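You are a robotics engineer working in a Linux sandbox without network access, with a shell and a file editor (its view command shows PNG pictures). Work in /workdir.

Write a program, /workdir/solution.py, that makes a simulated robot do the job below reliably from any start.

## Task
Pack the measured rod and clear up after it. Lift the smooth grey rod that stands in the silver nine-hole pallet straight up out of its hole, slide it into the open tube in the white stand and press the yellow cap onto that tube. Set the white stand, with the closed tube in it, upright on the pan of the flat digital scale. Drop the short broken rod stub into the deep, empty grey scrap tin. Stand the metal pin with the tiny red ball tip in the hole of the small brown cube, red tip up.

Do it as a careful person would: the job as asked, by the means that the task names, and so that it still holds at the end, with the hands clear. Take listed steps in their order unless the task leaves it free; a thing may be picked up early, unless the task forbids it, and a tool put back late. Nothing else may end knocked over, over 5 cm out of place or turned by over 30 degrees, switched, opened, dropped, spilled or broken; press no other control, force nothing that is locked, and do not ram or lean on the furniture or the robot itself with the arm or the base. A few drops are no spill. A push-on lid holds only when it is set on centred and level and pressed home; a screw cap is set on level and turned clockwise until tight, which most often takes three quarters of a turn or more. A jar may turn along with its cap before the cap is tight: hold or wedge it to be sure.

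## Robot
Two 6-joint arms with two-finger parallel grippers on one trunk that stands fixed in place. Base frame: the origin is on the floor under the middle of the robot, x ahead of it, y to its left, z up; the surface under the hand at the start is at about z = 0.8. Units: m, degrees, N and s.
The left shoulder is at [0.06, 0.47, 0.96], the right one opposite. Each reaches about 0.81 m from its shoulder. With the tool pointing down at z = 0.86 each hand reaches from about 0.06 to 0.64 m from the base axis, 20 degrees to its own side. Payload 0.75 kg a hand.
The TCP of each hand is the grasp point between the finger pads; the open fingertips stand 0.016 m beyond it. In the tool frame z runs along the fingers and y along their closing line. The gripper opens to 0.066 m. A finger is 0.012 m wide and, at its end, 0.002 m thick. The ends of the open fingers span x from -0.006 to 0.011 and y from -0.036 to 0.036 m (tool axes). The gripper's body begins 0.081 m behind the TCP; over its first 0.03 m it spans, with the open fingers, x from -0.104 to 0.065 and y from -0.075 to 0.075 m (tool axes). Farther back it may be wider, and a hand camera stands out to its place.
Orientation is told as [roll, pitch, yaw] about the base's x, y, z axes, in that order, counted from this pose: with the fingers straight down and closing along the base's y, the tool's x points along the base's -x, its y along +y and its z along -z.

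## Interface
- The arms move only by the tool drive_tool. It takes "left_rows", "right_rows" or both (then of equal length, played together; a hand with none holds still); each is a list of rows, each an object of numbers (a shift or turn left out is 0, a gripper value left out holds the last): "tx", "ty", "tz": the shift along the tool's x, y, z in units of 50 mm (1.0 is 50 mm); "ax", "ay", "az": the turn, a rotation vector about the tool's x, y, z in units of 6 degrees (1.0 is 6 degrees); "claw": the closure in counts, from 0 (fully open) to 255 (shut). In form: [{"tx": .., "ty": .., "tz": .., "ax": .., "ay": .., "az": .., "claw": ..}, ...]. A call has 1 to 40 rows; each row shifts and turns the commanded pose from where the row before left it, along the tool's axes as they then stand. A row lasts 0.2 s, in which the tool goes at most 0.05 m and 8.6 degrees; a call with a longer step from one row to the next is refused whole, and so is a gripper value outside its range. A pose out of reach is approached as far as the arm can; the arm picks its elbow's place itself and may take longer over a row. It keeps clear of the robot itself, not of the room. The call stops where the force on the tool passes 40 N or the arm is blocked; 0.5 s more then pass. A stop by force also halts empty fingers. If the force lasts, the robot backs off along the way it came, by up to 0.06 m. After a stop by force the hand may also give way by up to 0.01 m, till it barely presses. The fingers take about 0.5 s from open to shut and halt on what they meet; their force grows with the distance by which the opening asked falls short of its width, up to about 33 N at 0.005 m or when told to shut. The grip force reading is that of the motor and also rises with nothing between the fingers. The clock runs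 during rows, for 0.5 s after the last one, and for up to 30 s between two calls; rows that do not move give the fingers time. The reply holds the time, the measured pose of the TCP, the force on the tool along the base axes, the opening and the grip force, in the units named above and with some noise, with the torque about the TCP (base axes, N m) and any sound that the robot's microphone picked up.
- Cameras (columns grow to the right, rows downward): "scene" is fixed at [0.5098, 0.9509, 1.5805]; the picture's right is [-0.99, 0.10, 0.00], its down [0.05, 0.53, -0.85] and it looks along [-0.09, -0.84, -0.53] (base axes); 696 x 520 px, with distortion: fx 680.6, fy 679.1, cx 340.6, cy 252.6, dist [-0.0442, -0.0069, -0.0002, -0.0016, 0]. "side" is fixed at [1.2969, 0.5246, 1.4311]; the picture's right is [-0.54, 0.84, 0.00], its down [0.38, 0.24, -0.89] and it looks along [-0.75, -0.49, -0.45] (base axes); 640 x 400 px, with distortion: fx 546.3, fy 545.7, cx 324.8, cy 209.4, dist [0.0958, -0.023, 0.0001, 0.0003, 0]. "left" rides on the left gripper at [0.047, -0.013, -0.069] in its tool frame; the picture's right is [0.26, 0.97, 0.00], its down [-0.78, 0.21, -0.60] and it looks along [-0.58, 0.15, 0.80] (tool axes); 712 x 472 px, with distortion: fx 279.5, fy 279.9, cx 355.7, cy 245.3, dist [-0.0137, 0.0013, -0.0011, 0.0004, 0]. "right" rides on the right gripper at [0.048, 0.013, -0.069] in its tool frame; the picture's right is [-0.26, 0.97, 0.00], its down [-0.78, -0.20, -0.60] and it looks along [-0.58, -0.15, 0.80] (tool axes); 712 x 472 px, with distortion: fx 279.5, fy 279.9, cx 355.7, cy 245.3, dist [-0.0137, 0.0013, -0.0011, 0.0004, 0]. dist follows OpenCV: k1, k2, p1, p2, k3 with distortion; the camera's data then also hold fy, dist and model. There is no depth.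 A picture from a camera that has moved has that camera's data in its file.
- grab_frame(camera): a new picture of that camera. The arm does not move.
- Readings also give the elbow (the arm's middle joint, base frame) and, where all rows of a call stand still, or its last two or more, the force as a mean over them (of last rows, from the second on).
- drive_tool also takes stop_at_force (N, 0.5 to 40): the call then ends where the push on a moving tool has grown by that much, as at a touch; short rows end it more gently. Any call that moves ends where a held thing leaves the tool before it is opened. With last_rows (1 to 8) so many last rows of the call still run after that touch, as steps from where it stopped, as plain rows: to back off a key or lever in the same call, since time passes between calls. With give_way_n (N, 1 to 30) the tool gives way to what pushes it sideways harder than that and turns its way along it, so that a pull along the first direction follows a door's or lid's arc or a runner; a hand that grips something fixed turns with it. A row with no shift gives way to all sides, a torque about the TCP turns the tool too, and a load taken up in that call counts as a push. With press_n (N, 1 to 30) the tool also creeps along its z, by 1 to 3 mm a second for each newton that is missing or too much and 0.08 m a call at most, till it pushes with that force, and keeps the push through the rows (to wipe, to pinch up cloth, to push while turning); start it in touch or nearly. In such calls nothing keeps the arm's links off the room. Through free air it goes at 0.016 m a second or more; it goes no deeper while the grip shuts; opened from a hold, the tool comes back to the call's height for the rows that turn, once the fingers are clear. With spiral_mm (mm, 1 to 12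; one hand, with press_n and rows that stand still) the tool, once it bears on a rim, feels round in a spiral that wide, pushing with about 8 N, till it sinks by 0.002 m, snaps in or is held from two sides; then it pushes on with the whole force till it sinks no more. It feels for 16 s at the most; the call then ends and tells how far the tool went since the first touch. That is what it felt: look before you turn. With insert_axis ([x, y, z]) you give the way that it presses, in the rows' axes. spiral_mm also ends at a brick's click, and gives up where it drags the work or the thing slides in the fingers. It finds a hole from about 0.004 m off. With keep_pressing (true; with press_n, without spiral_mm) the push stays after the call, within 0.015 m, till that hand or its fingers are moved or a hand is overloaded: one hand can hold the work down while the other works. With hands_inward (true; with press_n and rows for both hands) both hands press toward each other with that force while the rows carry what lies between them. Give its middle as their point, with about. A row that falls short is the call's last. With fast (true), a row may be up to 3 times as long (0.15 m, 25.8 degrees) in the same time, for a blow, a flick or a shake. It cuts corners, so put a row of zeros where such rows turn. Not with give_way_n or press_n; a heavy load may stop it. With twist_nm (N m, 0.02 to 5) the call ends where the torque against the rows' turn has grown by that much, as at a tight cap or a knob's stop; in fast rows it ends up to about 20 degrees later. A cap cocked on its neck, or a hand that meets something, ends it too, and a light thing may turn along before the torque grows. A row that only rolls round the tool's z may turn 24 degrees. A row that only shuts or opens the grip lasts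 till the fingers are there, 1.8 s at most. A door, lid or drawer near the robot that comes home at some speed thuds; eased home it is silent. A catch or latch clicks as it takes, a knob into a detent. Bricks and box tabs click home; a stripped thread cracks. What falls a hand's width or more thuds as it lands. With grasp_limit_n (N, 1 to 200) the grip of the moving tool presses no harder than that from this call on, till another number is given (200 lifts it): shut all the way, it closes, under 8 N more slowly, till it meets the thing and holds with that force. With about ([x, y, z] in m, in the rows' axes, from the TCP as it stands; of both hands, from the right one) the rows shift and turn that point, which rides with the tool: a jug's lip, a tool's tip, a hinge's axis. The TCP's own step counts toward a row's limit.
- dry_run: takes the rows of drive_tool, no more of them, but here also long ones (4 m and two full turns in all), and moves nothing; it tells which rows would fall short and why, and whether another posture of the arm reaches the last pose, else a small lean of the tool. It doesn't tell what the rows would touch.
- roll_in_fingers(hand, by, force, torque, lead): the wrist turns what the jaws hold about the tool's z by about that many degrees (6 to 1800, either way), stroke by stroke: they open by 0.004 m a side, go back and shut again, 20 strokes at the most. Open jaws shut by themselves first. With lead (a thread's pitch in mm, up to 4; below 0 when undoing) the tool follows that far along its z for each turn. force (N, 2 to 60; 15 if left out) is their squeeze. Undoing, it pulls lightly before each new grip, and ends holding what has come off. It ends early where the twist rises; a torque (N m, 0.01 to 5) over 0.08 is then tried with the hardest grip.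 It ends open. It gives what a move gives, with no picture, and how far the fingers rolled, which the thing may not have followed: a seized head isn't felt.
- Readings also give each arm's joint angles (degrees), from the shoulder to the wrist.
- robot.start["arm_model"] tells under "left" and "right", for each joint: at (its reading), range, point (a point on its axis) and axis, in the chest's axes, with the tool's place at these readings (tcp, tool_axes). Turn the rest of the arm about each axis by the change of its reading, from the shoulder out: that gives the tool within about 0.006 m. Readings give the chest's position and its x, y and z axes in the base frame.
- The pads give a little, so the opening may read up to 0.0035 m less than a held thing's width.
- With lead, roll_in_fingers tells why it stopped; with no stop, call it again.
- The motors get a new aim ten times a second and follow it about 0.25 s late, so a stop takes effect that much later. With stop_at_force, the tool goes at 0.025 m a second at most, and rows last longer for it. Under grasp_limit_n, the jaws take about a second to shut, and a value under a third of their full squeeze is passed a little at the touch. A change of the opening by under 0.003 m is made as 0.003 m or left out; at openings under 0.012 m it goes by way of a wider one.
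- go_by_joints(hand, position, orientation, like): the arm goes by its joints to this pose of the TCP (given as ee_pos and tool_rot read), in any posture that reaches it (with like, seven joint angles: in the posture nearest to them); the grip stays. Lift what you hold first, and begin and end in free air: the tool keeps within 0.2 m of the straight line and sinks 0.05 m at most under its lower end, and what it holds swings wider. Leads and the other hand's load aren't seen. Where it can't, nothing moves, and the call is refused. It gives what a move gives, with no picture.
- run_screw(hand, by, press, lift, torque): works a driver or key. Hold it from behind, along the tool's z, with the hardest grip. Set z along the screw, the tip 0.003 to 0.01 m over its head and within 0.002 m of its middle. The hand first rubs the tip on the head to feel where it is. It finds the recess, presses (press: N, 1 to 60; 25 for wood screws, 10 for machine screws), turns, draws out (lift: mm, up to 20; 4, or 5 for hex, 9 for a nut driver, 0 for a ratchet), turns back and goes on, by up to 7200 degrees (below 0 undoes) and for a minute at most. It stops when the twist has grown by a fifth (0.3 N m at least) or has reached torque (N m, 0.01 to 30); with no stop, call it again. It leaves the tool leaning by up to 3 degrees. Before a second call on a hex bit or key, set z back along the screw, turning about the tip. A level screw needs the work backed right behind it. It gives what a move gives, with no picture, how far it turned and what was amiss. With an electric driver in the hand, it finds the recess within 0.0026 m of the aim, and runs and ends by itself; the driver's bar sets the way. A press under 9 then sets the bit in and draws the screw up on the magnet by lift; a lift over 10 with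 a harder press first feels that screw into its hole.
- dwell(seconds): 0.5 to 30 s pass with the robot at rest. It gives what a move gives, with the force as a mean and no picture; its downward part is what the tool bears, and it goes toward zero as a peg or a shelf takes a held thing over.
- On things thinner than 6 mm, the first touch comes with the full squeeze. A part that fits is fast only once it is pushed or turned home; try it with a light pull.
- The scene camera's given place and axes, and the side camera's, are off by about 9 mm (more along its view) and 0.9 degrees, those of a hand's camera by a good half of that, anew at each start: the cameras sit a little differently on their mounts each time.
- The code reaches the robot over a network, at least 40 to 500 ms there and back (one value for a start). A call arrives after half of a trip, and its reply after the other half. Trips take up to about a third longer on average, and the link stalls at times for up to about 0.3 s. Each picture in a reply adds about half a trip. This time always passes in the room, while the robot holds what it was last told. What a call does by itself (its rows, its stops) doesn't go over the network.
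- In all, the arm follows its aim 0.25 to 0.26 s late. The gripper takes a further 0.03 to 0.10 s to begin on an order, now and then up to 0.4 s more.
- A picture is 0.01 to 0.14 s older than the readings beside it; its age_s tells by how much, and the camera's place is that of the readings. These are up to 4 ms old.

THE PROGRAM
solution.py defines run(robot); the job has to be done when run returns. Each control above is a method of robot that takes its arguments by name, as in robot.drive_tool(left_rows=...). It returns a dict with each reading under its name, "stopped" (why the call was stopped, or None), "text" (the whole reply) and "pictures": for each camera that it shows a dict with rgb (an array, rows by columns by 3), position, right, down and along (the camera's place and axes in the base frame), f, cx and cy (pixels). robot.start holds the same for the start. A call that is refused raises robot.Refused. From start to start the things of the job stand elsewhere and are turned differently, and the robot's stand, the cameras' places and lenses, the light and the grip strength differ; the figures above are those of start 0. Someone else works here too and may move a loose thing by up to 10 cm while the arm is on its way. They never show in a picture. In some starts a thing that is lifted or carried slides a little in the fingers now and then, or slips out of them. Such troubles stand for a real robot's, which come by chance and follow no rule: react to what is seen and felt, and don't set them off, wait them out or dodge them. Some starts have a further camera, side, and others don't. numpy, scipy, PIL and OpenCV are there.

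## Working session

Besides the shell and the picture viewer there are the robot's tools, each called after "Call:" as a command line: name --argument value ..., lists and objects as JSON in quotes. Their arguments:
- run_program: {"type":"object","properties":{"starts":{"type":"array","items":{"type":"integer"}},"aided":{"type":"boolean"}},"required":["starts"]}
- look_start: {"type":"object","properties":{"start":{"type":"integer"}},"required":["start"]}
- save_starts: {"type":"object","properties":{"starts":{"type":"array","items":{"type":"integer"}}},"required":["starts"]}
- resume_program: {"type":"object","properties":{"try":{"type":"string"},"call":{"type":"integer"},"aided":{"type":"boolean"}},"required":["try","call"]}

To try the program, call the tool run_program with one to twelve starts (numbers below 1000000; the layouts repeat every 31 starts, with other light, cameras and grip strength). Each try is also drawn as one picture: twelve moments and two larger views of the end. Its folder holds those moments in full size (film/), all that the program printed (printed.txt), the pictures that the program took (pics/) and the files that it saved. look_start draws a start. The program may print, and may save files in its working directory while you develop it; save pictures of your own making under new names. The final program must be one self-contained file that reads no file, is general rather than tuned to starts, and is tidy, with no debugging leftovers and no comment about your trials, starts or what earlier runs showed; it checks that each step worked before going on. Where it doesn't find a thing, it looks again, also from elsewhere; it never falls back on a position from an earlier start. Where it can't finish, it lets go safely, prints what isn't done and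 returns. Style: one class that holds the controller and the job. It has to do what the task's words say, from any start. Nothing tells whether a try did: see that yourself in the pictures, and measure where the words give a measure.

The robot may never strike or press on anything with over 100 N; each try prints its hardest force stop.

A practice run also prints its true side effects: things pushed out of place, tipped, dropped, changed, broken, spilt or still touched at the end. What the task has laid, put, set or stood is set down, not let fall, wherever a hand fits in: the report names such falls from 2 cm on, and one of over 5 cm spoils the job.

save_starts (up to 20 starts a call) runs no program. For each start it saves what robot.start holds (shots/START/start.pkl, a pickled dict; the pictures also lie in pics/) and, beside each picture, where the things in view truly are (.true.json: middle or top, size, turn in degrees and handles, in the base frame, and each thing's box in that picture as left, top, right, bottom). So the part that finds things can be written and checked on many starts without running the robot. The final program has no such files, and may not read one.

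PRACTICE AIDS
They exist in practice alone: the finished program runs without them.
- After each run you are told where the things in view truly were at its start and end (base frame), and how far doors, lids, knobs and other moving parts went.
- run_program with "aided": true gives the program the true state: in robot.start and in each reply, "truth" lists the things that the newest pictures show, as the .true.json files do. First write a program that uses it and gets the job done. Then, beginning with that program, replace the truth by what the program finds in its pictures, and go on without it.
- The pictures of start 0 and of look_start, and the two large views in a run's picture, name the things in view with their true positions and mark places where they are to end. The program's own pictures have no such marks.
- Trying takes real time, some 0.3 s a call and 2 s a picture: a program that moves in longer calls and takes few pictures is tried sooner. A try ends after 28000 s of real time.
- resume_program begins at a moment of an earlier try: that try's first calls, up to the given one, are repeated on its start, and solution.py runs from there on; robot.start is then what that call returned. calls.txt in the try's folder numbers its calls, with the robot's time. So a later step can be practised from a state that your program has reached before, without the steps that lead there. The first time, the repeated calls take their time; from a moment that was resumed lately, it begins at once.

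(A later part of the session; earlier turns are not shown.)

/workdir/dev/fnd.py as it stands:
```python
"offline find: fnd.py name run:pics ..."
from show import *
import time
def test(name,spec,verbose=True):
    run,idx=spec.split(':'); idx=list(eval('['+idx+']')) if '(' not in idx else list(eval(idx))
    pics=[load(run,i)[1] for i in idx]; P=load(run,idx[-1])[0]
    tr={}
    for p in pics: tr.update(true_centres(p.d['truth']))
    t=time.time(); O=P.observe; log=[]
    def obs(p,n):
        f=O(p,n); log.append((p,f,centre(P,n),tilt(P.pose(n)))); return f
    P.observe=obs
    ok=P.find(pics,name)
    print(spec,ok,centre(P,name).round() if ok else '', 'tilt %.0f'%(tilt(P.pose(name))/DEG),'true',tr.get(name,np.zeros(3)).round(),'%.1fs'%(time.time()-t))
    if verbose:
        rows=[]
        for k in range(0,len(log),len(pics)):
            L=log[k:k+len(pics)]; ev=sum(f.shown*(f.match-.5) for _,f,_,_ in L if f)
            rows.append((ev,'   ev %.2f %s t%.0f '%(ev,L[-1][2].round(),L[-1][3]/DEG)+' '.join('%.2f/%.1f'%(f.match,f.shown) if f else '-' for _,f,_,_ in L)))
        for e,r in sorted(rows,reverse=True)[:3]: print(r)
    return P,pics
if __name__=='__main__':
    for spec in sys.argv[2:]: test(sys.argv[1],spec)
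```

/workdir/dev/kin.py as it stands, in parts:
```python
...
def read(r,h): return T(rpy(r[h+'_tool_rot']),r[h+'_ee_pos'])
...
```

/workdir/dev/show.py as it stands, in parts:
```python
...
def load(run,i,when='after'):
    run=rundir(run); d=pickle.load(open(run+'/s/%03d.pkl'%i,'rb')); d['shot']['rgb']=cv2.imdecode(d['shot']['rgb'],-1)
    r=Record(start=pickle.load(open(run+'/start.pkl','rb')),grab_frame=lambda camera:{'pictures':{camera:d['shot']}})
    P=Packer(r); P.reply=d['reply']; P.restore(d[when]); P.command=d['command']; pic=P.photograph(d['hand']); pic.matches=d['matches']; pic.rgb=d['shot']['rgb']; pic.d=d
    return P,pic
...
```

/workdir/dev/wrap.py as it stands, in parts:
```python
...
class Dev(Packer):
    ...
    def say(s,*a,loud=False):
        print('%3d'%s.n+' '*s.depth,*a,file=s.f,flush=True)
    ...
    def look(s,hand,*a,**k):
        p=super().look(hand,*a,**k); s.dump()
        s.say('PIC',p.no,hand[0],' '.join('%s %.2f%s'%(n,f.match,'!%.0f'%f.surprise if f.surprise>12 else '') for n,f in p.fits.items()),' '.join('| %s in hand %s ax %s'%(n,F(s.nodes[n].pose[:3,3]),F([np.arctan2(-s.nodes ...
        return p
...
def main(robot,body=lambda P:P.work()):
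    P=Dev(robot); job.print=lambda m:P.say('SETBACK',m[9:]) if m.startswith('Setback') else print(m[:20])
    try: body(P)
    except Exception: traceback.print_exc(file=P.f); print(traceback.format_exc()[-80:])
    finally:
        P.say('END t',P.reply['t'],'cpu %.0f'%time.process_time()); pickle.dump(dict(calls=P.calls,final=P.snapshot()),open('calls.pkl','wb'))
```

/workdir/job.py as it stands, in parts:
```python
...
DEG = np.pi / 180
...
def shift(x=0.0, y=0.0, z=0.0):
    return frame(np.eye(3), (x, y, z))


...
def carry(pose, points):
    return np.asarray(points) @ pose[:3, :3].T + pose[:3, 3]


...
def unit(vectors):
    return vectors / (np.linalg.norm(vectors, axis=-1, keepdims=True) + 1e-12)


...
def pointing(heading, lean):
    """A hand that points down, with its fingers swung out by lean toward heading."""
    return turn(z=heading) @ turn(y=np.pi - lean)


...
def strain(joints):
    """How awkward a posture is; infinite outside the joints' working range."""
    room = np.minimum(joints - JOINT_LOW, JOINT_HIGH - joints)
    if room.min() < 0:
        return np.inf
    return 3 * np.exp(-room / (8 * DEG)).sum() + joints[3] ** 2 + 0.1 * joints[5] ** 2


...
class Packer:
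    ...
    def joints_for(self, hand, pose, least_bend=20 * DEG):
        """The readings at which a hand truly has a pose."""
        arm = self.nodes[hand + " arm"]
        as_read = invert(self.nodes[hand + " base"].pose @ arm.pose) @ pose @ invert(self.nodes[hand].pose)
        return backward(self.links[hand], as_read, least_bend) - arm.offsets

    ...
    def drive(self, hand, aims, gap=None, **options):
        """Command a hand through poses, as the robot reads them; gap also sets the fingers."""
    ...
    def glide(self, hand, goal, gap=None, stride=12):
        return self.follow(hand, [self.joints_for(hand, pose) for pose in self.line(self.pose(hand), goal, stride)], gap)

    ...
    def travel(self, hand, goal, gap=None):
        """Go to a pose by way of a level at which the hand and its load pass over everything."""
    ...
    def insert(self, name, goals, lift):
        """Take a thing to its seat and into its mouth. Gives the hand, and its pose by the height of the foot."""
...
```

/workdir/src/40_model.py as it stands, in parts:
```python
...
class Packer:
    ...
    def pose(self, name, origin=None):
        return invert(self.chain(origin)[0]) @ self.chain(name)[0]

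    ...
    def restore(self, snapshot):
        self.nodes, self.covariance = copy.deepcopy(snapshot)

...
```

```bash
cd /workdir/dev; ./trials 020; echo; W=230 ./lg 20_20 0 75 "^ *[0-9]* *\. " | head -70
```

```text
start10:  rod@80:+++ cap@194:---+ pin@403:+++
start14:  rod@84:+++ cap@209:----+ [468 the stub was not found.] pin@559:-++
start18:  rod@81:+++ cap@200:-+ [264 the cap slipped out of the fingers.] [327 the cap had to be set down anew for a better grip.] [327 no hand can take the cap.] pin@406:+++ [504 the fingers did not get down to the cap.] [504 no hand can take the cap.]
start19:  [39 no hand can take the rod.] pin@115:+++
start20:  rod@90:++ [132 the rod is not where it was.]+ cap@212:+++ [389 the pin was not found.]
start8:  rod@82:++--- [222 the rod did not get past the rim of the tube.]+ cap@306:----- [460 the cap did not get past the rim of the tube.]+ pin@616:+++

0 > survey
3 PIC 1 r 
3 > find pallet
3 < find True 
3 > calibrate right
5 PIC 2 r pallet 0.92 
7 PIC 3 r pallet 0.85 
9 PIC 4 r pallet 0.88 
11 PIC 5 r pallet 0.96 
13 PIC 6 r pallet 0.90 
15 PIC 7 r pallet 0.93 
17 PIC 8 r 
19 PIC 9 r pallet 0.80 
21 PIC 10 r 
23 PIC 11 r 
23 > find scale
23 < find True 
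23 > find stand
23 < find True cpu 1.7
23 > find cube
23 < find True 
23 > find tin
23 < find True 
23 > find cap
23 < find True cpu 4.4
23 > find tube
23 < find True 
23 > find rod
23 < find True cpu 6.1
23 > find pin
23 < find False cpu 5.0
23 > find stub
23 < find True cpu 5.0
23 > calibrate right
25 PIC 12 r pallet 1.00 stand 1.00 cube 1.00 cap 0.90 rod 0.74 
27 PIC 13 r stand 1.00 cube 1.00 tin 0.92 cap 0.85 tube 0.95 stub 0.96 
29 PIC 14 r pallet 0.95 cube 0.99 cap 0.98 rod 0.39 
32 PIC 15 l scale 1.00 stand 0.97 cube 0.91 cap 0.86 tube 0.74 stub 1.00 
32 > calibrate left
34 PIC 16 l scale 1.00 tin 0.98 
37 PIC 17 l scale 1.00 stand 1.00 tin 0.94 cap 0.85 tube 0.93 stub 0.93 
39 PIC 18 l scale 0.95 stand 0.96 cube 0.74 tin 0.95 cap 0.89 tube 0.82 stub 0.95 
39 > pack_rod
39 > plan rod
39 JOINTS plan rod r 7.5 h92 g34 rel50 roll-0 0s
39 > plan rod
39 JOINTS plan rod r 6.3 h84 g34 rel35 roll0 0s
39 > pick rod 26
42 PIC 19 r pallet 0.93 stand 0.94 cube 0.95 cap 0.85 rod 0.44 
42 > relocate rod
42 > confirm rod
44 PIC 20 r pallet 0.95 stand 0.88 cube 1.00 cap 0.93 tube 0.81 rod 0.58 
46 PIC 21 r pallet 0.98 rod 0.65 
46 < confirm True 
47 > steer right
48 > slide right 8
50 < slide 1.3 
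51 PIC 22 r pallet 0.91 cube 0.93 cap 0.86 rod 0.41 
51 > slide right 3
53 < slide 0.9 
53 > slide right 1.5
59 < slide 2.0 
62 PIC 23 r pallet 0.89 cube 0.91 cap 0.86 rod 0.39 | rod in hand [50.0 -0.0 83.8] ax [34.6 -0.0]
62 > slide right 7
67 < slide 1.7 
67 < pick right cpu 2.8
67 JOINTS pick rod [ -6 23 108 60 72 51]
69 PIC 24 r scale 1.00 rod 0.61 | rod in hand [40.3 -0.0 88.7] ax [28.1 -0.1]
69 > relocate tube
69 > confirm tube
```

```bash
cd /workdir/dev; W=230 ./lg 20_19 23 60 "^ *[0-9]* *\. " | head -60 | tail -42; grep -m2 STATE ../runs/020_start19/log.txt; ./py fnd.py rod "20_19:range(1,12)" "20_20:range(1,12)"
```

```text
23 < find True cpu 4.9
23 > calibrate right
25 PIC 12 r pallet 0.89 stand 1.00 cube 1.00 cap 0.95 tube 0.96 rod 0.00 pin 0.80 stub 1.00 
27 PIC 13 r scale 0.89 stand 0.97 cube 0.98 cap 0.86 stub 1.00 
30 PIC 14 r pallet 0.94 scale 0.96 cube 1.00 cap 0.95 pin 0.89 
33 PIC 15 l scale 0.83!16 stand 0.97!20 cube 1.00 cap 0.75 tube 0.56 rod 0.21 
33 > calibrate left
35 PIC 16 l scale 1.00!14 tin 0.91 stub 0.93 
37 PIC 17 l pallet 0.67 scale 1.00!16 stand 0.95 cube 0.96 tin 0.93 cap 0.96 tube 0.81 rod 0.46 pin 0.89 stub 0.93 
39 PIC 18 l scale 0.91 stand 0.94 cube 0.73 tin 0.93 cap 0.94 tube 0.87 stub 0.69 
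39 > pack_rod
39 > plan rod
39 > plan rod
39 > plan rod
39 > pick rod 26
39 SETBACK no hand can take the rod.
39 > pack_rod
39 > plan rod
39 > plan rod
39 > plan rod
39 > pick rod 26
39 SETBACK no hand can take the rod.
39 > pack_rod
39 > plan rod
39 > plan rod
39 > plan rod
39 > pick rod 26
39 SETBACK no hand can take the rod.
39 > pack_rod
39 > plan rod
39 > plan rod
39 > plan rod
39 > pick rod 26
39 SETBACK no hand can take the rod.
39 > pack_rod
39 > plan rod
39 > plan rod
39 > plan rod
39 > pick rod 26
39 SETBACK no hand can take the rod.
39 > pack_rod
39 > plan rod
 39 STATE pallet[426.2 -416.1 33.3] scale[520.1 -98.6 9.0] stand[499.4 -248.0 20.0] cube[319.6 -297.7 19.8] tin[335.2 20.0 38.2] cap[369.6 -227.9 13.6] tube[499.3 -248.3 50.3] rod[722.3 -133.7 5.0] pin[404.0 -378.4 69.1] stub[343.9 -100.1 15.0]
 68 STATE pallet[426.3 -416.1 33.2] scale[520.1 -98.6 9.0] stand[499.5 -247.8 19.9] cube[319.7 -297.7 19.8] tin[336.2 24.0 38.4] cap[369.7 -227.9 13.7] tube[499.4 -248.2 50.3] rod[722.4 -133.5 5.0] pin[404.1 -378.3 69.1] stub[353.2 29.1 10.0]
20_19:range(1,12) True [ 468. -374.   94.] tilt 0 true [ 469. -372.   94.] 5.9s
   ev 1.47 [ 468. -374.   94.] t0 0.87/0.8 0.68/0.4 0.68/0.7 0.90/0.8 0.71/0.3 0.90/0.8 0.83/0.8 - - - -
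   ev 0.38 [ 404. -373.   69.] t90 0.57/1.0 0.45/0.8 0.78/0.8 0.60/1.0 0.54/1.0 0.61/1.0 0.28/0.6 - - - -
   ev 0.02 [ 406. -396.   69.] t90 0.52/1.0 0.37/1.0 0.53/1.0 0.53/1.0 0.56/1.0 0.51/1.0 0.49/0.6 - - - -
20_20:range(1,12) True [ 459. -298.   69.] tilt 90 true [ 519. -298.   94.] 6.0s
   ev 1.14 [ 459. -298.   69.] t90 0.69/0.9 0.83/0.7 0.86/0.8 0.63/1.0 0.63/1.0 0.62/0.6 0.65/1.0 - - - -
   ev 0.91 [ 523. -300.   94.] t0 0.90/0.8 0.64/0.3 - 0.77/0.8 - - - - 0.93/0.8 - -
   ev -0.17 [ 578. -106.    5.] t90 - - - - - 0.58/0.4 0.43/1.0 0.36/1.0 0.38/1.0 0.41/1.0 0.72/1.0
```

```bash
cd /workdir/dev; W=200 ./lg 20_18 200 275 | head -120
```

```text
200 PIC 38 r scale 0.91 stand 0.99 tube 0.91 cap 0.79 | cap in hand [7.5 0.2 20.4] ax [24.4 -0.3]
200 < enter False 
200 JOINTS enter cap [ 30 32 69 7 57 -25]
200 TRIAL cap False
200 > enter right cap
200 > steer right 1.5
201 . r 4 [544.9 -158.4 128.5] lag [-0.4 -3.2 14.6] gap 23.0 Fz -2 miss [-0.8 -1.1 11.3] rot [0.1 -1.0 -0.3] 
202 . r 1 [543.0 -159.9 140.8] lag [-0.4 -3.9 12.6] gap 23.0 Fz -2 miss [1.2 -0.8 -1.2] rot [0.2 0.2 0.2] 
203 . r 1 [543.5 -162.0 140.4] lag [2.3 -0.6 -4.0] gap 23.0 Fz 0 miss [1.8 1.3 -0.8] rot [-0.1 -0.1 0.1] 
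204 . r 1 [545.6 -159.5 140.4] lag [0.3 1.0 -4.1] gap 23.0 Fz -2 miss [-1.2 0.1 -0.8] rot [-0.1 -0.0 -0.6] 
204 > slide right 3
205 . r 1 [544.9 -158.8 137.8] lag [-1.4 -1.5 -9.1] gap 23.0 Fz 8 miss [-1.4 -1.0 -11.2] rot [0.2 0.2 -0.2] 
206 . r 2 [544.6 -158.7 134.3] lag [-1.4 -2.5 -8.6] gap 22.6 Fz 6 miss [-1.2 -1.3 -7.7] rot [0.3 0.1 -0.1] 
207 . r 2 [544.0 -159.0 131.1] lag [-1.0 -3.1 -8.3] gap 22.6 Fz 6 miss [-0.6 -1.3 -4.5] rot [0.3 0.1 -0.0] 
208 . r 2 [544.0 -159.9 128.5] lag [-0.9 -3.1 -8.7] gap 22.6 Fz 7 miss [-0.1 -0.6 -1.9] rot [0.3 0.2 -0.0] 
209 . r 1 [544.9 -160.6 127.0] lag [-1.7 -2.7 -8.7] gap 22.6 Fz 7 miss [-0.6 0.5 -0.4] rot [0.3 0.2 -0.0] 
209 < slide 0.4 
210 PIC 39 r scale 0.87 stand 1.00 tube 0.97 cap 0.78 | cap in hand [7.5 0.2 20.4] ax [24.4 -0.3]
210 > slide right 1.5
211 . r 1 [543.8 -161.3 124.3] lag [-1.5 -2.5 -7.6] gap 22.6 Fz 6 miss [-2.2 0.2 -3.6] rot [0.3 0.1 -0.3] 
212 . r 1 [543.0 -161.6 122.7] lag [-1.5 -2.6 -7.3] gap 22.6 Fz 5 miss [-1.4 -0.0 -2.0] rot [0.4 -0.0 -0.3] 
213 . r 1 [542.3 -162.2 120.6] lag [-1.4 -2.4 -6.5] gap 22.6 Fz 6 miss [-0.4 0.2 0.1] rot [0.4 -0.0 -0.3] 
213 < slide 0.1 
213 > slide right 1.5
214 . r 1 [542.7 -162.7 119.5] lag [1.3 0.6 -4.7] gap 22.6 Fz 2 miss [1.9 1.2 -3.6] rot [0.3 -0.1 -0.2] 
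215 . r 1 [542.9 -162.2 117.1] lag [1.4 0.9 -3.6] gap 22.6 Fz 1 miss [1.5 0.9 -1.2] rot [0.2 -0.2 -0.1] 
216 . r 1 [543.5 -161.6 114.7] lag [1.4 1.3 -2.2] gap 22.6 Fz 1 miss [0.8 0.7 1.2] rot [0.2 -0.4 -0.2] 
216 < slide -0.7 
216 > slide right 1.5
217 . r 1 [544.1 -160.4 113.6] lag [1.3 1.0 -2.2] gap 22.6 Fz 1 miss [4.6 0.7 0.6] rot [0.2 -0.3 -0.2] 
218 . r 1 [545.4 -159.4 114.6] lag [1.5 1.1 -2.6] gap 22.6 Fz -0 miss [2.9 0.4 -0.5] rot [0.1 -0.2 -0.1] 
219 . r 1 [545.9 -158.6 115.5] lag [2.0 1.4 -3.7] gap 22.6 Fz -0 miss [2.0 0.1 -1.4] rot [-0.0 -0.2 -0.1] 
220 . r 1 [547.4 -157.3 114.6] lag [1.6 0.8 -3.6] gap 22.6 Fz 0 miss [0.1 -0.3 -0.5] rot [0.0 -0.2 -0.0] 
220 < slide 0.2 
221 . r 8 [555.1 -151.7 115.4] lag [-0.6 -0.1 -7.2] gap 22.6 Fz 0 
221 > slide right 2
222 . r 1 [555.2 -151.5 113.5] lag [-2.3 -1.2 -11.3] gap 22.6 Fz 7 miss [-6.8 -1.1 -3.1] rot [0.1 0.4 -0.0] 
223 . r 3 [554.5 -152.2 109.4] lag [-4.6 -3.0 -9.2] gap 22.6 Fz 10 miss [-6.0 -0.9 1.0] rot [-0.1 0.6 -0.2] 
223 < slide -1.0 
224 PIC 40 r scale 0.83 stand 0.99 tube 0.54!24 cap 0.77 | cap in hand [7.5 0.2 20.4] ax [24.4 -0.3]
224 < enter True 
224 JOINTS enter cap [ 30 34 72 8 51 -27]
224 TRIAL cap True
224 > slide right 7
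225 NOTE heard snap
225 . r 1 [553.0 -152.8 109.0] lag [-0.4 -0.9 13.2] gap 22.6 Fz -0 miss [1.5 -0.1 33.9] rot [0.2 -0.4 0.0] 
225 < slide 33.9 
226 PIC 41 r scale 0.89 stand 0.97 tube 0.93 cap 0.79 | cap in hand [7.6 0.2 20.4] ax [24.4 -0.3]
226 > enter right cap
226 > steer right 1.5
227 . r 4 [543.5 -158.1 129.1] lag [1.3 -3.7 20.4] gap 22.6 Fz -4 miss [3.3 -1.5 10.7] rot [0.4 -1.4 -0.3] 
228 . r 1 [546.3 -158.9 142.2] lag [4.1 -1.9 23.1] gap 22.6 Fz -8 miss [0.6 0.6 -2.6] rot [-0.1 0.4 0.2] 
229 . r 1 [546.7 -158.7 143.3] lag [1.6 0.2 -1.3] gap 22.6 Fz 2 miss [0.1 0.7 -3.7] rot [-0.1 0.5 0.2] 
230 . r 1 [546.7 -158.6 138.2] lag [1.6 0.9 0.8] gap 22.6 Fz -3 miss [0.3 0.5 1.5] rot [0.1 -0.3 0.2] 
230 > slide right 3
231 . r 1 [547.4 -158.2 138.4] lag [-1.1 -0.6 -6.4] gap 22.6 Fz 4 miss [-1.1 0.4 -11.7] rot [-0.0 0.0 -0.0] 
232 . r 2 [548.0 -157.8 138.1] lag [-2.1 -1.1 -9.1] gap 22.6 Fz 8 miss [-1.9 0.3 -11.5] rot [-0.1 0.5 -0.3] 
233 . r 2 [548.2 -157.2 138.1] lag [-3.2 -2.1 -12.1] gap 22.6 Fz 12 miss [-2.6 -0.2 -11.6] rot [-0.1 1.0 -0.3] 
234 . r 2 [548.0 -156.7 138.0] lag [-4.1 -3.3 -14.9] gap 22.6 Fz 14 miss [-2.8 -0.7 -11.6] rot [-0.4 1.3 -0.3] 
235 . r 2 [547.8 -156.9 137.6] lag [-4.9 -4.2 -17.5] gap 22.6 Fz 13 miss [-2.6 -0.6 -11.2] rot [-0.4 1.5 -0.1] 
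236 . r 2 [547.3 -157.3 137.4] lag [-5.4 -4.7 -20.2] gap 22.6 Fz 14 miss [-2.1 -0.4 -11.1] rot [-0.5 1.9 -0.1] 
237 . r 2 [547.0 -157.4 137.5] lag [-5.8 -5.4 -23.3] gap 22.6 Fz 17 miss [-1.9 -0.6 -11.2] rot [-0.6 2.3 -0.0] 
237 < slide 11.3 
238 PIC 42 r scale 0.95 stand 0.99 tube 0.27 cap 0.74 | cap in hand [7.6 0.2 20.4] ax [24.5 -0.3]
238 > slide right 1.5
239 . r 1 [546.5 -157.5 137.5] lag [-5.9 -5.9 -23.8] gap 22.6 Fz 16 miss [14.8 2.8 -17.2] rot [-0.8 2.2 -0.2] 
240 . r 6 [550.8 -153.9 138.5] lag [-2.7 -3.3 -31.4] gap 22.6 Fz 16 miss [9.1 1.6 -18.3] rot [-0.8 2.8 -0.2] 
241 . r 5 [558.1 -147.6 139.4] lag [-4.4 -5.0 -37.6] gap 22.6 Fz 18 miss [-0.7 -0.3 -19.2] rot [-1.0 3.4 -0.4] 
242 . r 3 [560.7 -145.6 139.5] lag [-4.4 -5.0 -41.0] gap 23.0 Fz 20 miss [-4.0 -0.7 -19.4] rot [-1.1 3.7 -0.6] 
242 < slide 19.2 
242 > slide right 1.5
243 . r 1 [562.0 -145.0 139.6] lag [-4.9 -4.9 -42.2] gap 23.0 Fz 21 miss [-3.0 -0.2 -24.3] rot [-1.2 4.0 -0.4] 
244 . r 4 [564.0 -144.3 139.1] lag [-11.7 -9.4 -46.6] gap 23.0 Fz 27 miss [-5.4 0.1 -24.0] rot [-1.6 5.0 -0.7] 
245 . r 5 [558.1 -145.1 137.3] lag [-11.5 -12.8 -50.2] gap 22.6 Fz 28 miss [-0.1 -2.0 -22.3] rot [-1.6 5.5 0.1] 
246 . r 4 [554.5 -146.4 134.9] lag [-10.8 -15.3 -51.9] gap 23.0 Fz 31 miss [3.5 -2.7 -20.0] rot [-1.7 5.7 0.6] 
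247 . r 3 [551.3 -152.0 126.1] lag [-8.3 -12.7 -46.2] gap 23.0 Fz 25 miss [9.4 0.7 -11.0] rot [-1.5 4.7 0.5] 
248 . r 2 [549.8 -152.5 121.8] lag [-4.8 -11.1 -42.4] gap 22.2 Fz 21 miss [11.1 0.4 -6.6] rot [-1.3 4.3 0.4] 
249 . r 3 [551.4 -151.6 120.2] lag [-2.8 -10.0 -40.4] gap 21.8 Fz 20 miss [9.4 0.4 -5.0] rot [-1.1 3.9 0.4] 
250 . r 2 [554.6 -150.0 120.9] lag [-2.8 -9.8 -40.9] gap 21.8 Fz 20 miss [5.9 0.5 -5.7] rot [-1.1 3.9 0.3] 
251 . r 2 [557.3 -148.3 120.4] lag [-3.8 -10.4 -41.0] gap 21.5 Fz 21 miss [2.6 0.3 -5.1] rot [-1.2 4.0 0.3] 
252 . r 1 [557.8 -147.9 120.4] lag [-3.7 -10.4 -42.3] gap 21.5 Fz 22 miss [2.0 0.2 -5.1] rot [-1.2 4.0 0.3] 
253 . r 1 [558.3 -147.7 120.7] lag [-3.9 -10.4 -44.1] gap 21.5 Fz 22 miss [1.5 0.3 -5.4] rot [-1.1 4.1 0.3] 
254 . r 1 [559.1 -146.5 120.4] lag [-4.6 -11.5 -45.4] gap 21.1 Fz 25 miss [0.1 -0.4 -5.2] rot [-1.1 4.2 0.3] 
255 . r 1 [560.0 -146.0 120.5] lag [-5.8 -12.4 -47.4] gap 21.1 Fz 25 miss [-1.0 -0.3 -5.3] rot [-1.2 4.4 0.3] 
255 < slide 4.2 
255 > slide right 1.5
256 . r 1 [560.8 -145.1 120.7] lag [-5.2 -11.0 -47.0] gap 21.1 Fz 22 miss [2.8 0.0 -7.2] rot [-1.3 4.5 0.2] 
257 . r 2 [561.1 -144.8 120.6] lag [-5.1 -11.3 -50.4] gap 21.1 Fz 25 miss [2.4 -0.1 -7.1] rot [-1.2 4.5 0.3] 
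258 . r 2 [562.7 -144.4 120.4] lag [-6.3 -11.7 -53.8] gap 21.1 Fz 28 miss [0.6 0.4 -7.0] rot [-1.4 5.0 0.1] 
259 . r 2 [564.4 -144.0 120.4] lag [-7.8 -12.0 -57.7] gap 21.1 Fz 28 miss [-1.2 0.9 -7.1] rot [-1.6 5.4 0.0] 
260 . r 3 [566.3 -144.1 120.0] lag [-10.3 -11.7 -61.3] gap 21.1 Fz 31 miss [-3.1 2.0 -6.8] rot [-1.9 6.0 0.1] 
260 < slide -0.4 
261 . r 7 [575.2 -142.8 121.4] lag [-13.5 -6.9 -61.9] gap 20.7 Fz 25 
261 > slide right 2
262 . r 1 [575.2 -142.7 121.3] lag [-15.6 -8.0 -67.6] gap 20.7 Fz 34 miss [-6.7 5.6 -11.0] rot [-0.2 0.9 0.2] 
264 . r 0 [558.7 -147.0 57.7] lag [-3.7 -2.7 -6.4] gap 48.0 Fz 4 miss [12.3 1.1 52.7] rot [1.5 -5.6 -0.3] 
264 SETBACK the cap slipped out of the fingers.
264 > cap_tube
264 > search cap
265 . r 31 [539.7 -153.5 187.5] lag [-0.8 0.8 11.2] gap 65.9 Fz 2 
266 PIC 43 r scale 0.94 stand 1.00!19 cube 1.00 tube 0.24 rod 0.26 stub 0.94 
268 . r 52 [581.4 -221.1 188.1] lag [0.3 -1.4 0.9] gap 65.9 Fz 6 
269 PIC 44 r pallet 0.91 scale 0.90 stand 1.00 tube 0.17 rod 0.15 pin 0.70 stub 0.93 
270 . r 22 [453.1 -149.0 202.9] lag [0.3 -1.0 8.3] gap 65.9 Fz -7 
271 PIC 45 r pallet 1.00 scale 0.94 stand 1.00 tube 0.29!25 rod 0.00 pin 0.80 
272 . r 37 [539.2 -294.0 190.8] lag [0.5 -1.5 -4.7] gap 65.9 Fz 8 
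273 PIC 46 r pallet 0.94 scale 1.00 stand 1.00 cube 0.97 tube 0.00 rod 0.00 pin 0.73 
273 > find cap
273 < find False cpu 2.6
274 . r 31 [287.5 -430.2 272.2] lag [-0.7 -0.4 1.5] gap 65.9 Fz 7 
```

```bash
cd /workdir/dev; cat capt.py; ./py capt.py cap 020 | cut -c1-260
```

```text
"per enter trial: model foot relative to the rim, in (along, across, over), per call"
from show import *
name=sys.argv[1]; target=SEATS[name][0]
for d in sorted(glob.glob('/workdir/runs/%s_*'%sys.argv[2])):
    run='%d_%s'%(int(d.split('/')[-1][:3]),d.split('start')[1]); L=[l.split() for l in open(d+'/log.txt')]
    C={n:r for n,k,x,r in pickle.load(open(d+'/calls.pkl','rb'))['calls']}; on=False
    for w in L:
        if w[1:3]==['>','enter'] and w[4]==name: on=True; pics=[]; hand=w[3]; ends=[]
        elif on and w[1]=='PIC': pics.append((int(w[0]),int(w[2])))
        elif on and w[1:3]==['<','slide'] and len(pics)==1: ends.append(int(w[0]))
        elif on and w[1:3]==['<','enter']:
            on=False; P,p=load(run,pics[0][1]); top=P.top(target)
            way=unit(P.pose(hand)[:3,:3]@(P.foot(name)-P.nodes[hand+' camera'].pose[:3,3])*[1,1,0]); A=np.array([way,np.cross(UP,way),UP]); out=[]
            for n in range(ends[-2]-(1 if name=='cap' else 30),pics[1][0]):
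                if n>ends[-2]+2*(name=='cap') and n!=ends[-1] or n<=pics[0][0]: continue
                P.reply=C[n]; P.assume({hand:P.joints(hand)}); v=A@(P.pose(name)[:3,3]-top)
                if v[2]>2.5: continue
                T={x['name']:x for x in C[n].get('truth') or []}; u=A@P.pose(name)[:3,2]/DEG; out.append('%.1f,%.1f'%(v[0],v[2])+'(%.*f/%s)'%(name!='cap',u[0] if name=='cap' else v[1],T.get(NAMES[target],{}).get('tilt','?'))+(' |' if n in ends else ''))
            Q=load(run,pics[1][1])[0]; e=A@(Q.pose(name)[:3,3]-Q.top(target))
            print(run,pics[1][1],'+' if w[3]=='True' else '-',*out,'side %.1f tilt %.1f'%(v[1],u[1]))
20_10 37 - -0.5,-0.1(-16/0) 2.8,0.8(-16/3) | 4.4,0.4(-0/4) 5.7,-0.8(-1/5) 1.3,-0.9(-2/2) | side 0.4 tilt -0.1
20_10 40 - 1.7,0.6(-16/1) 3.0,1.1(-16/2) | 4.6,-0.4(-1/3) 5.4,-0.6(-1/3) 2.0,-1.5(-2/1) | side 0.7 tilt 0.2
20_10 43 - 1.4,1.8(-17/1) 3.1,1.8(-17/2) | 4.3,0.1(-1/3) 5.0,0.1(-1/3) 2.1,-0.6(-2/2) | side 0.8 tilt 0.0
20_10 46 + 2.3,-0.1(-16/2) 4.2,0.0(-16/4) | 5.4,-0.2(-1/4) 6.3,-1.9(-1/5) 4.3,-6.1(-1/3) | side 1.1 tilt 0.0
20_14 37 - 1.2,0.6(-16/2) 2.6,0.6(-16/2) | 5.1,-0.1(-0/4) 5.6,-0.3(-0/4) 1.3,-1.1(-2/2) | side 0.5 tilt 0.3
20_14 40 - 1.6,-0.7(-16/1) 2.7,-0.6(-16/2) | 5.7,-0.5(-0/4) 6.4,-0.7(-1/4) 2.0,-1.4(-2/1) | side 0.1 tilt 0.4
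20_14 43 - 1.5,-0.2(-16/1) 2.4,-0.4(-16/2) | 6.0,-0.5(-1/4) 7.0,-0.4(-1/5) 0.8,-1.3(-2/1) | side 0.3 tilt 0.4
20_14 46 - 2.0,-0.1(-14/1) 2.4,-0.0(-14/1) | 6.7,0.7(-0/4) 7.0,0.5(-0/4) 1.9,-0.1(-2/0) | side 0.4 tilt 0.1
20_14 49 + 2.3,-0.8(-16/2) 3.6,-0.7(-16/2) | 6.2,-0.7(-1/4) 7.0,-1.1(-1/4) 3.1,-7.5(-1/1) | side 0.4 tilt 0.2
20_18 37 - 2.4,0.2(-15/2) 4.2,0.5(-15/4) | 4.6,0.2(-0/4) 5.7,-0.3(-1/5) 1.5,-0.7(-2/2) | side 0.9 tilt -0.0
20_18 40 + 1.0,0.7(-16/1) 2.9,-0.1(-16/2) | 6.8,-0.6(-1/5) 6.9,-2.5(-0/4) 6.0,-6.6(-1/4) | side 0.1 tilt -0.1
20_18 43 + side -2.3 tilt -0.1
20_20 44 + 2.4,-0.2(-16/2) 2.8,-0.8(-16/2) | 5.0,-0.1(-1/4) 5.3,-0.3(-1/4) 2.9,-5.6(-0/2) | side 0.5 tilt -0.5
20_20 47 + 1.7,0.3(-16/2) 2.6,0.2(-16/3) | 4.0,-4.0(0/4) 4.8,-5.0(-0/4) | side 1.3 tilt -0.4
20_20 50 + 1.1,0.2(-16/2) 2.9,-0.3(-16/3) | 3.8,0.6(-0/4) 3.9,0.3(-0/4) 3.2,-5.1(-0/2) | side 0.7 tilt -0.5
20_8 47 - 0.8,-0.2(-15/1) 2.9,0.3(-15/3) | 4.8,0.8(-0/5) 6.4,0.4(-1/5) 0.6,-0.5(-2/2) | side -0.4 tilt 0.1
20_8 50 - 2.3,0.1(-16/1) 3.6,-0.2(-16/2) | 6.4,0.6(-1/4) 6.9,0.2(-1/5) 0.6,-0.7(-3/1) | side -0.4 tilt 0.2
20_8 53 - 1.9,-0.6(-17/1) 2.5,-0.6(-17/2) | 6.8,0.1(-1/4) 8.4,-0.1(-1/5) 1.2,-0.9(-2/1) | side -0.2 tilt -0.5
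20_8 56 - 2.1,-0.5(-17/1) 3.2,-0.6(-17/2) | 5.9,0.1(-0/3) 6.9,-0.4(-1/4) 1.3,-1.1(-2/1) | side -0.3 tilt -0.1
20_8 59 - 1.4,-0.2(-16/1) 2.8,-0.3(-16/2) | 5.7,0.0(-0/3) 6.2,-0.2(-0/3) 2.4,-0.6(-2/1) | side -0.4 tilt -0.0
20_8 63 + 2.1,2.5(-17/1) 2.5,-0.0(-16/2) | 6.0,0.1(-0/4) 6.9,-1.3(-1/5) 4.0,-6.7(-1/2) | side 0.3 tilt 0.0
```

```bash
cd /workdir/dev; ./py capt.py cap 019 | cut -c1-200; grep -n '"cap": Record(tip' /tmp/src_019/40_model.py; grep -A28 'def enter' /tmp/src_019/60_job.py; sed -n '1,4p' ../runs/020_start20/calls.txt | cut -c1-150
```

```text
19_10 37 - 2.2,0.7(-16/1) 3.8,-1.1(-16/2) | 6.0,-0.3(-1/4) 6.5,-0.5(-1/4) 8.0,-1.5(-1/5) | side 0.5 tilt 0.2
19_10 40 + 2.9,0.3(-16/2) 4.2,0.3(-16/3) | 7.3,-0.4(-1/5) 8.3,-0.7(-1/5) 6.9,-4.6(-1/4) | side 1.1 tilt 0.3
19_10 43 + 1.6,0.8(-16/1) 3.5,-1.2(-16/3) | 5.1,-4.6(-0/4) | side 0.2 tilt 0.0
19_12 37 + 1.6,-0.8(-16/2) 3.5,-0.9(-16/3) | 6.5,-0.2(-0/5) 8.6,-0.7(-1/5) 5.8,-5.6(-1/3) | side 0.3 tilt -0.2
19_12 40 + 1.6,0.8(-16/1) 4.0,0.5(-16/4) | 4.4,-4.1(0/4) 4.6,-4.3(0/4) | side 0.6 tilt 0.1
19_12 43 + 3.3,0.2(-15/3) 4.2,-0.0(-15/3) | 5.5,-4.0(-0/4) 5.5,-4.2(-0/4) | side 1.6 tilt -0.5
19_14 37 + 3.5,-0.2(-15/2) 4.1,-1.1(-15/2) | 4.9,-4.0(0/3) 5.4,-5.7(-0/4) | side 0.5 tilt -0.1
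19_14 40 + 1.5,-0.4(-16/0) 3.7,0.2(-16/2) | 5.9,-3.4(0/4) 6.5,-5.4(0/4) | side 0.1 tilt -0.0
19_14 43 + 2.9,-1.3(-16/1) 4.1,-2.4(-15/2) | 6.0,-4.1(-0/4) 5.9,-5.3(-0/4) | side -0.1 tilt -0.0
19_17 37 - 1.4,-0.0(-15/1) 3.9,0.2(-15/3) | 6.7,-0.5(-0/5) 7.7,-0.8(-1/5) 7.7,-1.1(-1/5) | side -0.3 tilt 0.7
19_17 40 - 3.0,-0.1(-16/2) 3.8,0.1(-16/2) | 7.3,-0.2(-0/4) 7.4,-0.3(-0/4) 8.0,-1.0(-1/5) | side 0.1 tilt 0.3
19_17 43 - 2.0,0.3(-16/1) 4.3,0.8(-16/3) | 6.6,0.1(-0/4) 7.2,-0.1(-1/4) 7.2,-1.1(-2/5) | side 0.4 tilt -0.1
19_17 46 + 2.9,-0.5(-15/2) 4.9,-0.3(-15/3) | 5.7,-0.6(-1/4) 6.7,-0.4(-1/4) 5.2,-6.6(-1/2) | side 0.0 tilt 0.5
19_24 38 - 1.5,-0.3(-16/1) 3.9,-0.1(-16/2) | 5.4,0.4(-0/4) 7.2,-0.1(-1/5) 8.3,-1.4(-1/5) | side 0.6 tilt -0.1
19_24 41 + 2.1,-0.9(-16/1) 3.7,-0.1(-16/2) | 5.9,-0.2(-0/4) 7.5,-0.1(-1/4) 6.2,-5.8(-1/3) | side -1.4 tilt 0.7
19_24 44 + 3.3,-0.1(-16/2) 3.7,-1.0(-16/3) | 6.0,-3.8(-0/4) 6.9,-4.9(-0/5) | side -1.0 tilt 0.6
19_7 40 - 3.5,-0.4(-16/2) 3.7,-0.4(-16/3) | 6.2,-0.5(-0/4) 6.3,-0.6(-0/4) 7.5,-2.0(-1/5) | side 0.4 tilt 0.2
19_7 43 - 3.2,-0.0(-16/2) 4.7,-0.3(-16/3) | 6.1,-0.3(-1/4) 6.5,-0.4(-1/5) 7.5,-1.6(-1/5) | side 0.4 tilt 0.0
19_7 46 + 4.1,2.3(-17/5) 4.5,2.3(-17/5) | 5.7,-1.0(-0/5) 7.4,-1.1(-1/6) 5.9,-4.9(-1/5) | side 0.1 tilt 0.1
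19_8 37 - 1.3,0.3(-16/1) 3.5,0.5(-16/2) | 5.9,0.7(-0/4) 7.1,0.2(-1/5) 7.6,-0.5(-1/5) | side 1.1 tilt -0.6
19_8 40 + 2.4,0.2(-16/2) 4.0,-0.1(-16/3) | 6.8,-0.4(-1/6) 7.1,-0.6(-1/6) 5.9,-4.5(-0/5) | side 0.6 tilt -0.3
19_8 43 + 2.3,-1.3(-17/2) 3.2,-1.2(-17/2) | 4.9,-4.2(0/4) 5.5,-5.1(0/4) | side -0.1 tilt -0.3
25:    "cap": Record(tip=-16, route=[(-1, 25), (-1.5, 12), (-4.5, 6), (-2, 1.2), (4, -0.5)], depth=5.5),
    def enter(self, hand, name, aim):
        """Lead the held thing past the rim of its seat and right it; gives whether it went in."""
        entry, target = ENTRIES[name], SEATS[name][0]
        rim = SHAPES[target].top
        way = unit(aim(rim)[:3, :3] @ (self.foot(name) - self.nodes[hand + " camera"].pose[:3, 3]) * [1, 1, 0])

        def at(past, over, tip=entry.tip):
            return aim(rim + over, past * way, np.cross(UP, way) * tip * DEG)

        def height():
            return self.pose(name)[2, 3] - rim

        self.steer(hand, at(*entry.route[0]), self.foot(name), 1.5)
        self.slide(hand, at(*entry.route[1]), direction(at(*entry.route[0]), at(*entry.route[1])), 3, self.foot(name), within=1.5)
        self.look(hand, target, name)
        for before, after in zip(entry.route[1:], entry.route[2:]):
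            self.slide(hand, at(*after), direction(at(*before), at(*after)), 1.5, self.foot(name), give=5, within=0.7)
        past, over = entry.route[-1]
        if entry.tip:
            past += 1
            self.glide(hand, at(past, max(over, height() - 0.5) - SHAPES[name].width / 2 * abs(entry.tip) * DEG, 0), stride=1)
        self.slide(hand, at(past, -entry.depth, 0), -UP, 2, self.foot(name), give=6, within=1)
        self.look(hand, target, name)
        if target in SEATS:
            self.seat(target)
        if height() < -0.6 * entry.depth:
            return True
        self.rise(hand, entry.route[0][1] - height())
        self.look(hand, target, name)
1 4.5 s drive_tool
2 6.5 s drive_tool
3 6.6 s grab_frame
4 14.0 s drive_tool
```

```bash
cd /workdir/dev; cat >> wrap.py <<'EOF'
def resume(robot,run,pic,body):
    "go on from the state after picture pic of an earlier run (resume_program at that picture's call)"
    a,b=run.split('_'); run='/workdir/runs/%03d_start%s'%(int(a),b); d=pickle.load(open(run+'/s/%03d.pkl'%pic,'rb'))
    class R:
        start=pickle.load(open(run+'/start.pkl','rb'))
        def __getattr__(s,k): return getattr(robot,k)
    def go(P):
        P.reply,P.command=d['reply'],dict(d['command']); P.restore(d['after']); body(P)
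    main(R(),go)
EOF
grep -n "PIC\|enter\|pick" ../runs/020_start18/log.txt | sed -n '48,62p' | cut -c1-170
cat > ../solution.py <<'EOF'
import sys; sys.path.insert(0,'/workdir/dev')
from wrap import *
def body(s):
    # show the cap's underside to the left camera
    s.travel('right',shift(430,-60,270)@pointing(55*DEG,72*DEG))
    p=s.pose('cap')[:3,3]; ax=-s.pose('cap')[:3,2]; s.say('cap',p,ax)
    mount=s.pose('left camera','left'); V=[]
    for h in range(-180,180,5):
        for l in range(40,110,5):
            for sight in ([0,-.45,1],[0,-.65,1],[.4,-.5,1],[-.4,-.5,1]):
                q=shift(*p)@pointing(h*DEG,l*DEG)@shift(*-carry(mount,135*unit(np.array(sight))))
                V.append((strain(s.joints_for('left',q))*.02-unit((q@mount)[:3,3]-p)@ax,q))
    c,q=min(V,key=first); s.say(c,q[:3,3])
    s.travel('left',q@shift(z=-60)); s.look('left'); s.glide('left',q); s.look('left')
def run(robot): resume(robot,'20_18',35,body)
EOF
```

```text
259:162  < pick right 
260:162  JOINTS pick cap [ 53  36  87 -31  60  93]
262:164  PIC 35 r scale 0.94 rod 0.86 stand 0.98 tube 0.90 cap 0.79 | cap in hand [7.4 0.2 20.5] ax [24.4 -0.3]
263:164  > enter right cap
273:170   PIC 36 r scale 0.81 stand 1.00 tube 0.92 cap 0.79 | cap in hand [7.5 0.2 20.5] ax [24.4 -0.3]
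301:190   PIC 37 r scale 0.91 stand 0.98 tube 0.90 cap 0.77 | cap in hand [7.5 0.2 20.4] ax [24.4 -0.3]
313:200   PIC 38 r scale 0.91 stand 0.99 tube 0.91 cap 0.79 | cap in hand [7.5 0.2 20.4] ax [24.4 -0.3]
314:200  < enter False 
315:200  JOINTS enter cap [ 30  32  69   7  57 -25]
317:200  > enter right cap
331:210   PIC 39 r scale 0.87 stand 1.00 tube 0.97 cap 0.78 | cap in hand [7.5 0.2 20.4] ax [24.4 -0.3]
353:224   PIC 40 r scale 0.83 stand 0.99 tube 0.54!24 cap 0.77 | cap in hand [7.5 0.2 20.4] ax [24.4 -0.3]
354:224  < enter True 
355:224  JOINTS enter cap [ 30  34  72   8  51 -27]
361:226  PIC 41 r scale 0.89 stand 0.97 tube 0.93 cap 0.79 | cap in hand [7.6 0.2 20.4] ax [24.4 -0.3]
```

```bash
cd /workdir/dev; python3 - <<'EOF'
s=open('../solution.py').read()
s=s.replace("s.travel('right',shift(430,-60,270)@pointing(55*DEG,72*DEG))","s.travel('right',shift(440,-90,270)@pointing(45*DEG,40*DEG)); s.drive('right',[shift(440,-90,300)@pointing(45*DEG,130*DEG)])")
open('../solution.py','w').write(s)
EOF
```

```text
(no output)
```

Call:
resume_program --try "020_start18" --call 164 --aided true

```text
start 18: the program ran to its end; ended at 356 s after 6 calls; force stops 0; side effects: tube/cap is still touched; picture: runs/021_start18/film.png
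truly, at the start (base frame, m): carbide rod blank middle [0.519, -0.283, 0.894], turned -180.0 degrees; yellow cap packing tube top [0.55, -0.157, 0.809], turned -180.0 degrees; packing tube middle [0.55, -0.157, 0.85], turned -180.0 degrees; tube stand middle [0.55, -0.157, 0.82], turned -180.0 degrees; flat digital scale pan top [0.588, -0.007, 0.818], turned -90.0 degrees; broken rod stub middle [0.399, -0.025, 0.815], turned -101.0 degrees; carbide scrap tin middle [0.393, 0.129, 0.838], turned -88.0 degrees; ruby tipped master pin middle [0.455, -0.287, 0.869], turned -180.0 degrees; master pin stand bore top [0.37, -0.207, 0.808], turned -180.0 degrees; master pin stand middle [0.37, -0.207, 0.82], turned -180.0 degrees; aluminium rod pallet middle [0.482, -0.325, 0.833], turned -180.0 degrees; tube cap middle [0.42, -0.137, 0.814], turned -180.0 degrees; flat digital scale tare button middle [0.484, -0.062, 0.819], slid to -0.0 (shut 0.0, open 0.002); oil felt tin middle [0.38, 0.273, 0.808], turned -180.0 degrees; flat digital scale middle [0.57, -0.007, 0.809], turned -90.0 degrees; felt oiling block middle [0.39, 0.393, 0.812], turned -165.0 degrees
truly, at the end (base frame, m): carbide rod blank middle [0.551, -0.157, 0.86], turned -169.0 degrees; yellow cap packing tube top [0.55, -0.157, 0.809], turned 180.0 degrees; packing tube middle [0.55, -0.157, 0.85], turned 180.0 degrees; tube stand middle [0.55, -0.157, 0.82], turned -180.0 degrees; flat digital scale pan top [0.588, -0.007, 0.818], turned -90.0 degrees; broken rod stub middle [0.399, -0.025, 0.815], turned -101.0 degrees; carbide scrap tin middle [0.393, 0.129, 0.838], turned -88.0 degrees; ruby tipped master pin middle [0.454, -0.287, 0.869], turned 180.0 degrees; master pin stand bore top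 [0.37, -0.207, 0.808], turned -180.0 degrees; tube cap middle [0.445, -0.093, 1.112], turned -6.0 degrees; flat digital scale tare button middle [0.484, -0.062, 0.819], slid to -0.0 (shut 0.0, open 0.002); master pin stand middle [0.37, -0.207, 0.82], turned -180.0 degrees; flat digital scale middle [0.57, -0.007, 0.809], turned -90.0 degrees; aluminium rod pallet middle [0.482, -0.325, 0.833], turned 180.0 degrees; steel setting block middle [0.782, -0.182, 0.811], turned -180.0 degrees
truly, parts that move: flat digital scale tare button slides from 0 (shut) to 2 (open) mm: -0 at the start, -0 to -0 on the way, -0 at the end; ink pad lid turns from 0 (shut) to 180 (open) degrees: 180 at the start, 180 to 180 on the way, 180 at the end
```

```bash
cd /workdir/dev; cat ../runs/021_start18/log.txt | cut -c1-170; cat crop.py; ./py crop.py cap "21_18:1,2" 2 6 45
```

```text
  1 . r 9 [439.7 -87.4 271.3] lag [-0.0 -3.0 7.6] gap 23.0 Fz -4  
  2 . r 1 [444.6 -92.2 300.5] lag [-0.3 0.8 -2.6] gap 23.0 Fz 5  
  2 cap [458.9 -77.3 307.6] [0.7 0.7 0.3]
  2 -0.7743246181643483 [510.1 -20.9 328. ]
  3 . l 20 [506.2 38.4 344.9] lag [0.2 -3.7 -2.8] gap 65.9 Fz -4  
  4 PIC 1 l cap 0.04 
  5 . l 6 [509.6 -20.3 326.0] lag [0.3 -4.3 -1.8] gap 65.9 Fz -8  
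  6 PIC 2 l cap 0.05 
  6 END t 355.3 cpu 2
"crop.py name 'run:pics ...' cols zoom half [ov]: crops around the true place"
from show import *
name=sys.argv[1]; z=float(sys.argv[4]); h=int(sys.argv[5]); ims=[]
for spec in sys.argv[2].split():
    run,idx=spec.split(':'); idx=eval(idx); idx=[idx] if isinstance(idx,int) else idx
    L=[load(run,i) for i in idx]; c=None
    for P,p in L: c=true_centres(p.d['truth']).get(name) if c is None else c
    for i,(P,p) in zip(idx,L):
        c=true_centres(p.d['truth']).get(name,c)
        u=(project(p,carry(invert(P.pose(p.camera)),c)).clip(0,p.size)*z).astype(int); H=int(h*z)
        im=np.pad(overlay(P,p,p.rgb,z,[name] if len(sys.argv)>6 and name in P.known() else []),((H,H),(H,H),(0,0)))
        ims.append(lab(im[u[1]:u[1]+2*H,u[0]:u[0]+2*H].copy(),'%s:%d'%(run,i)))
sheet(ims,int(sys.argv[3]),'m0.png')
```

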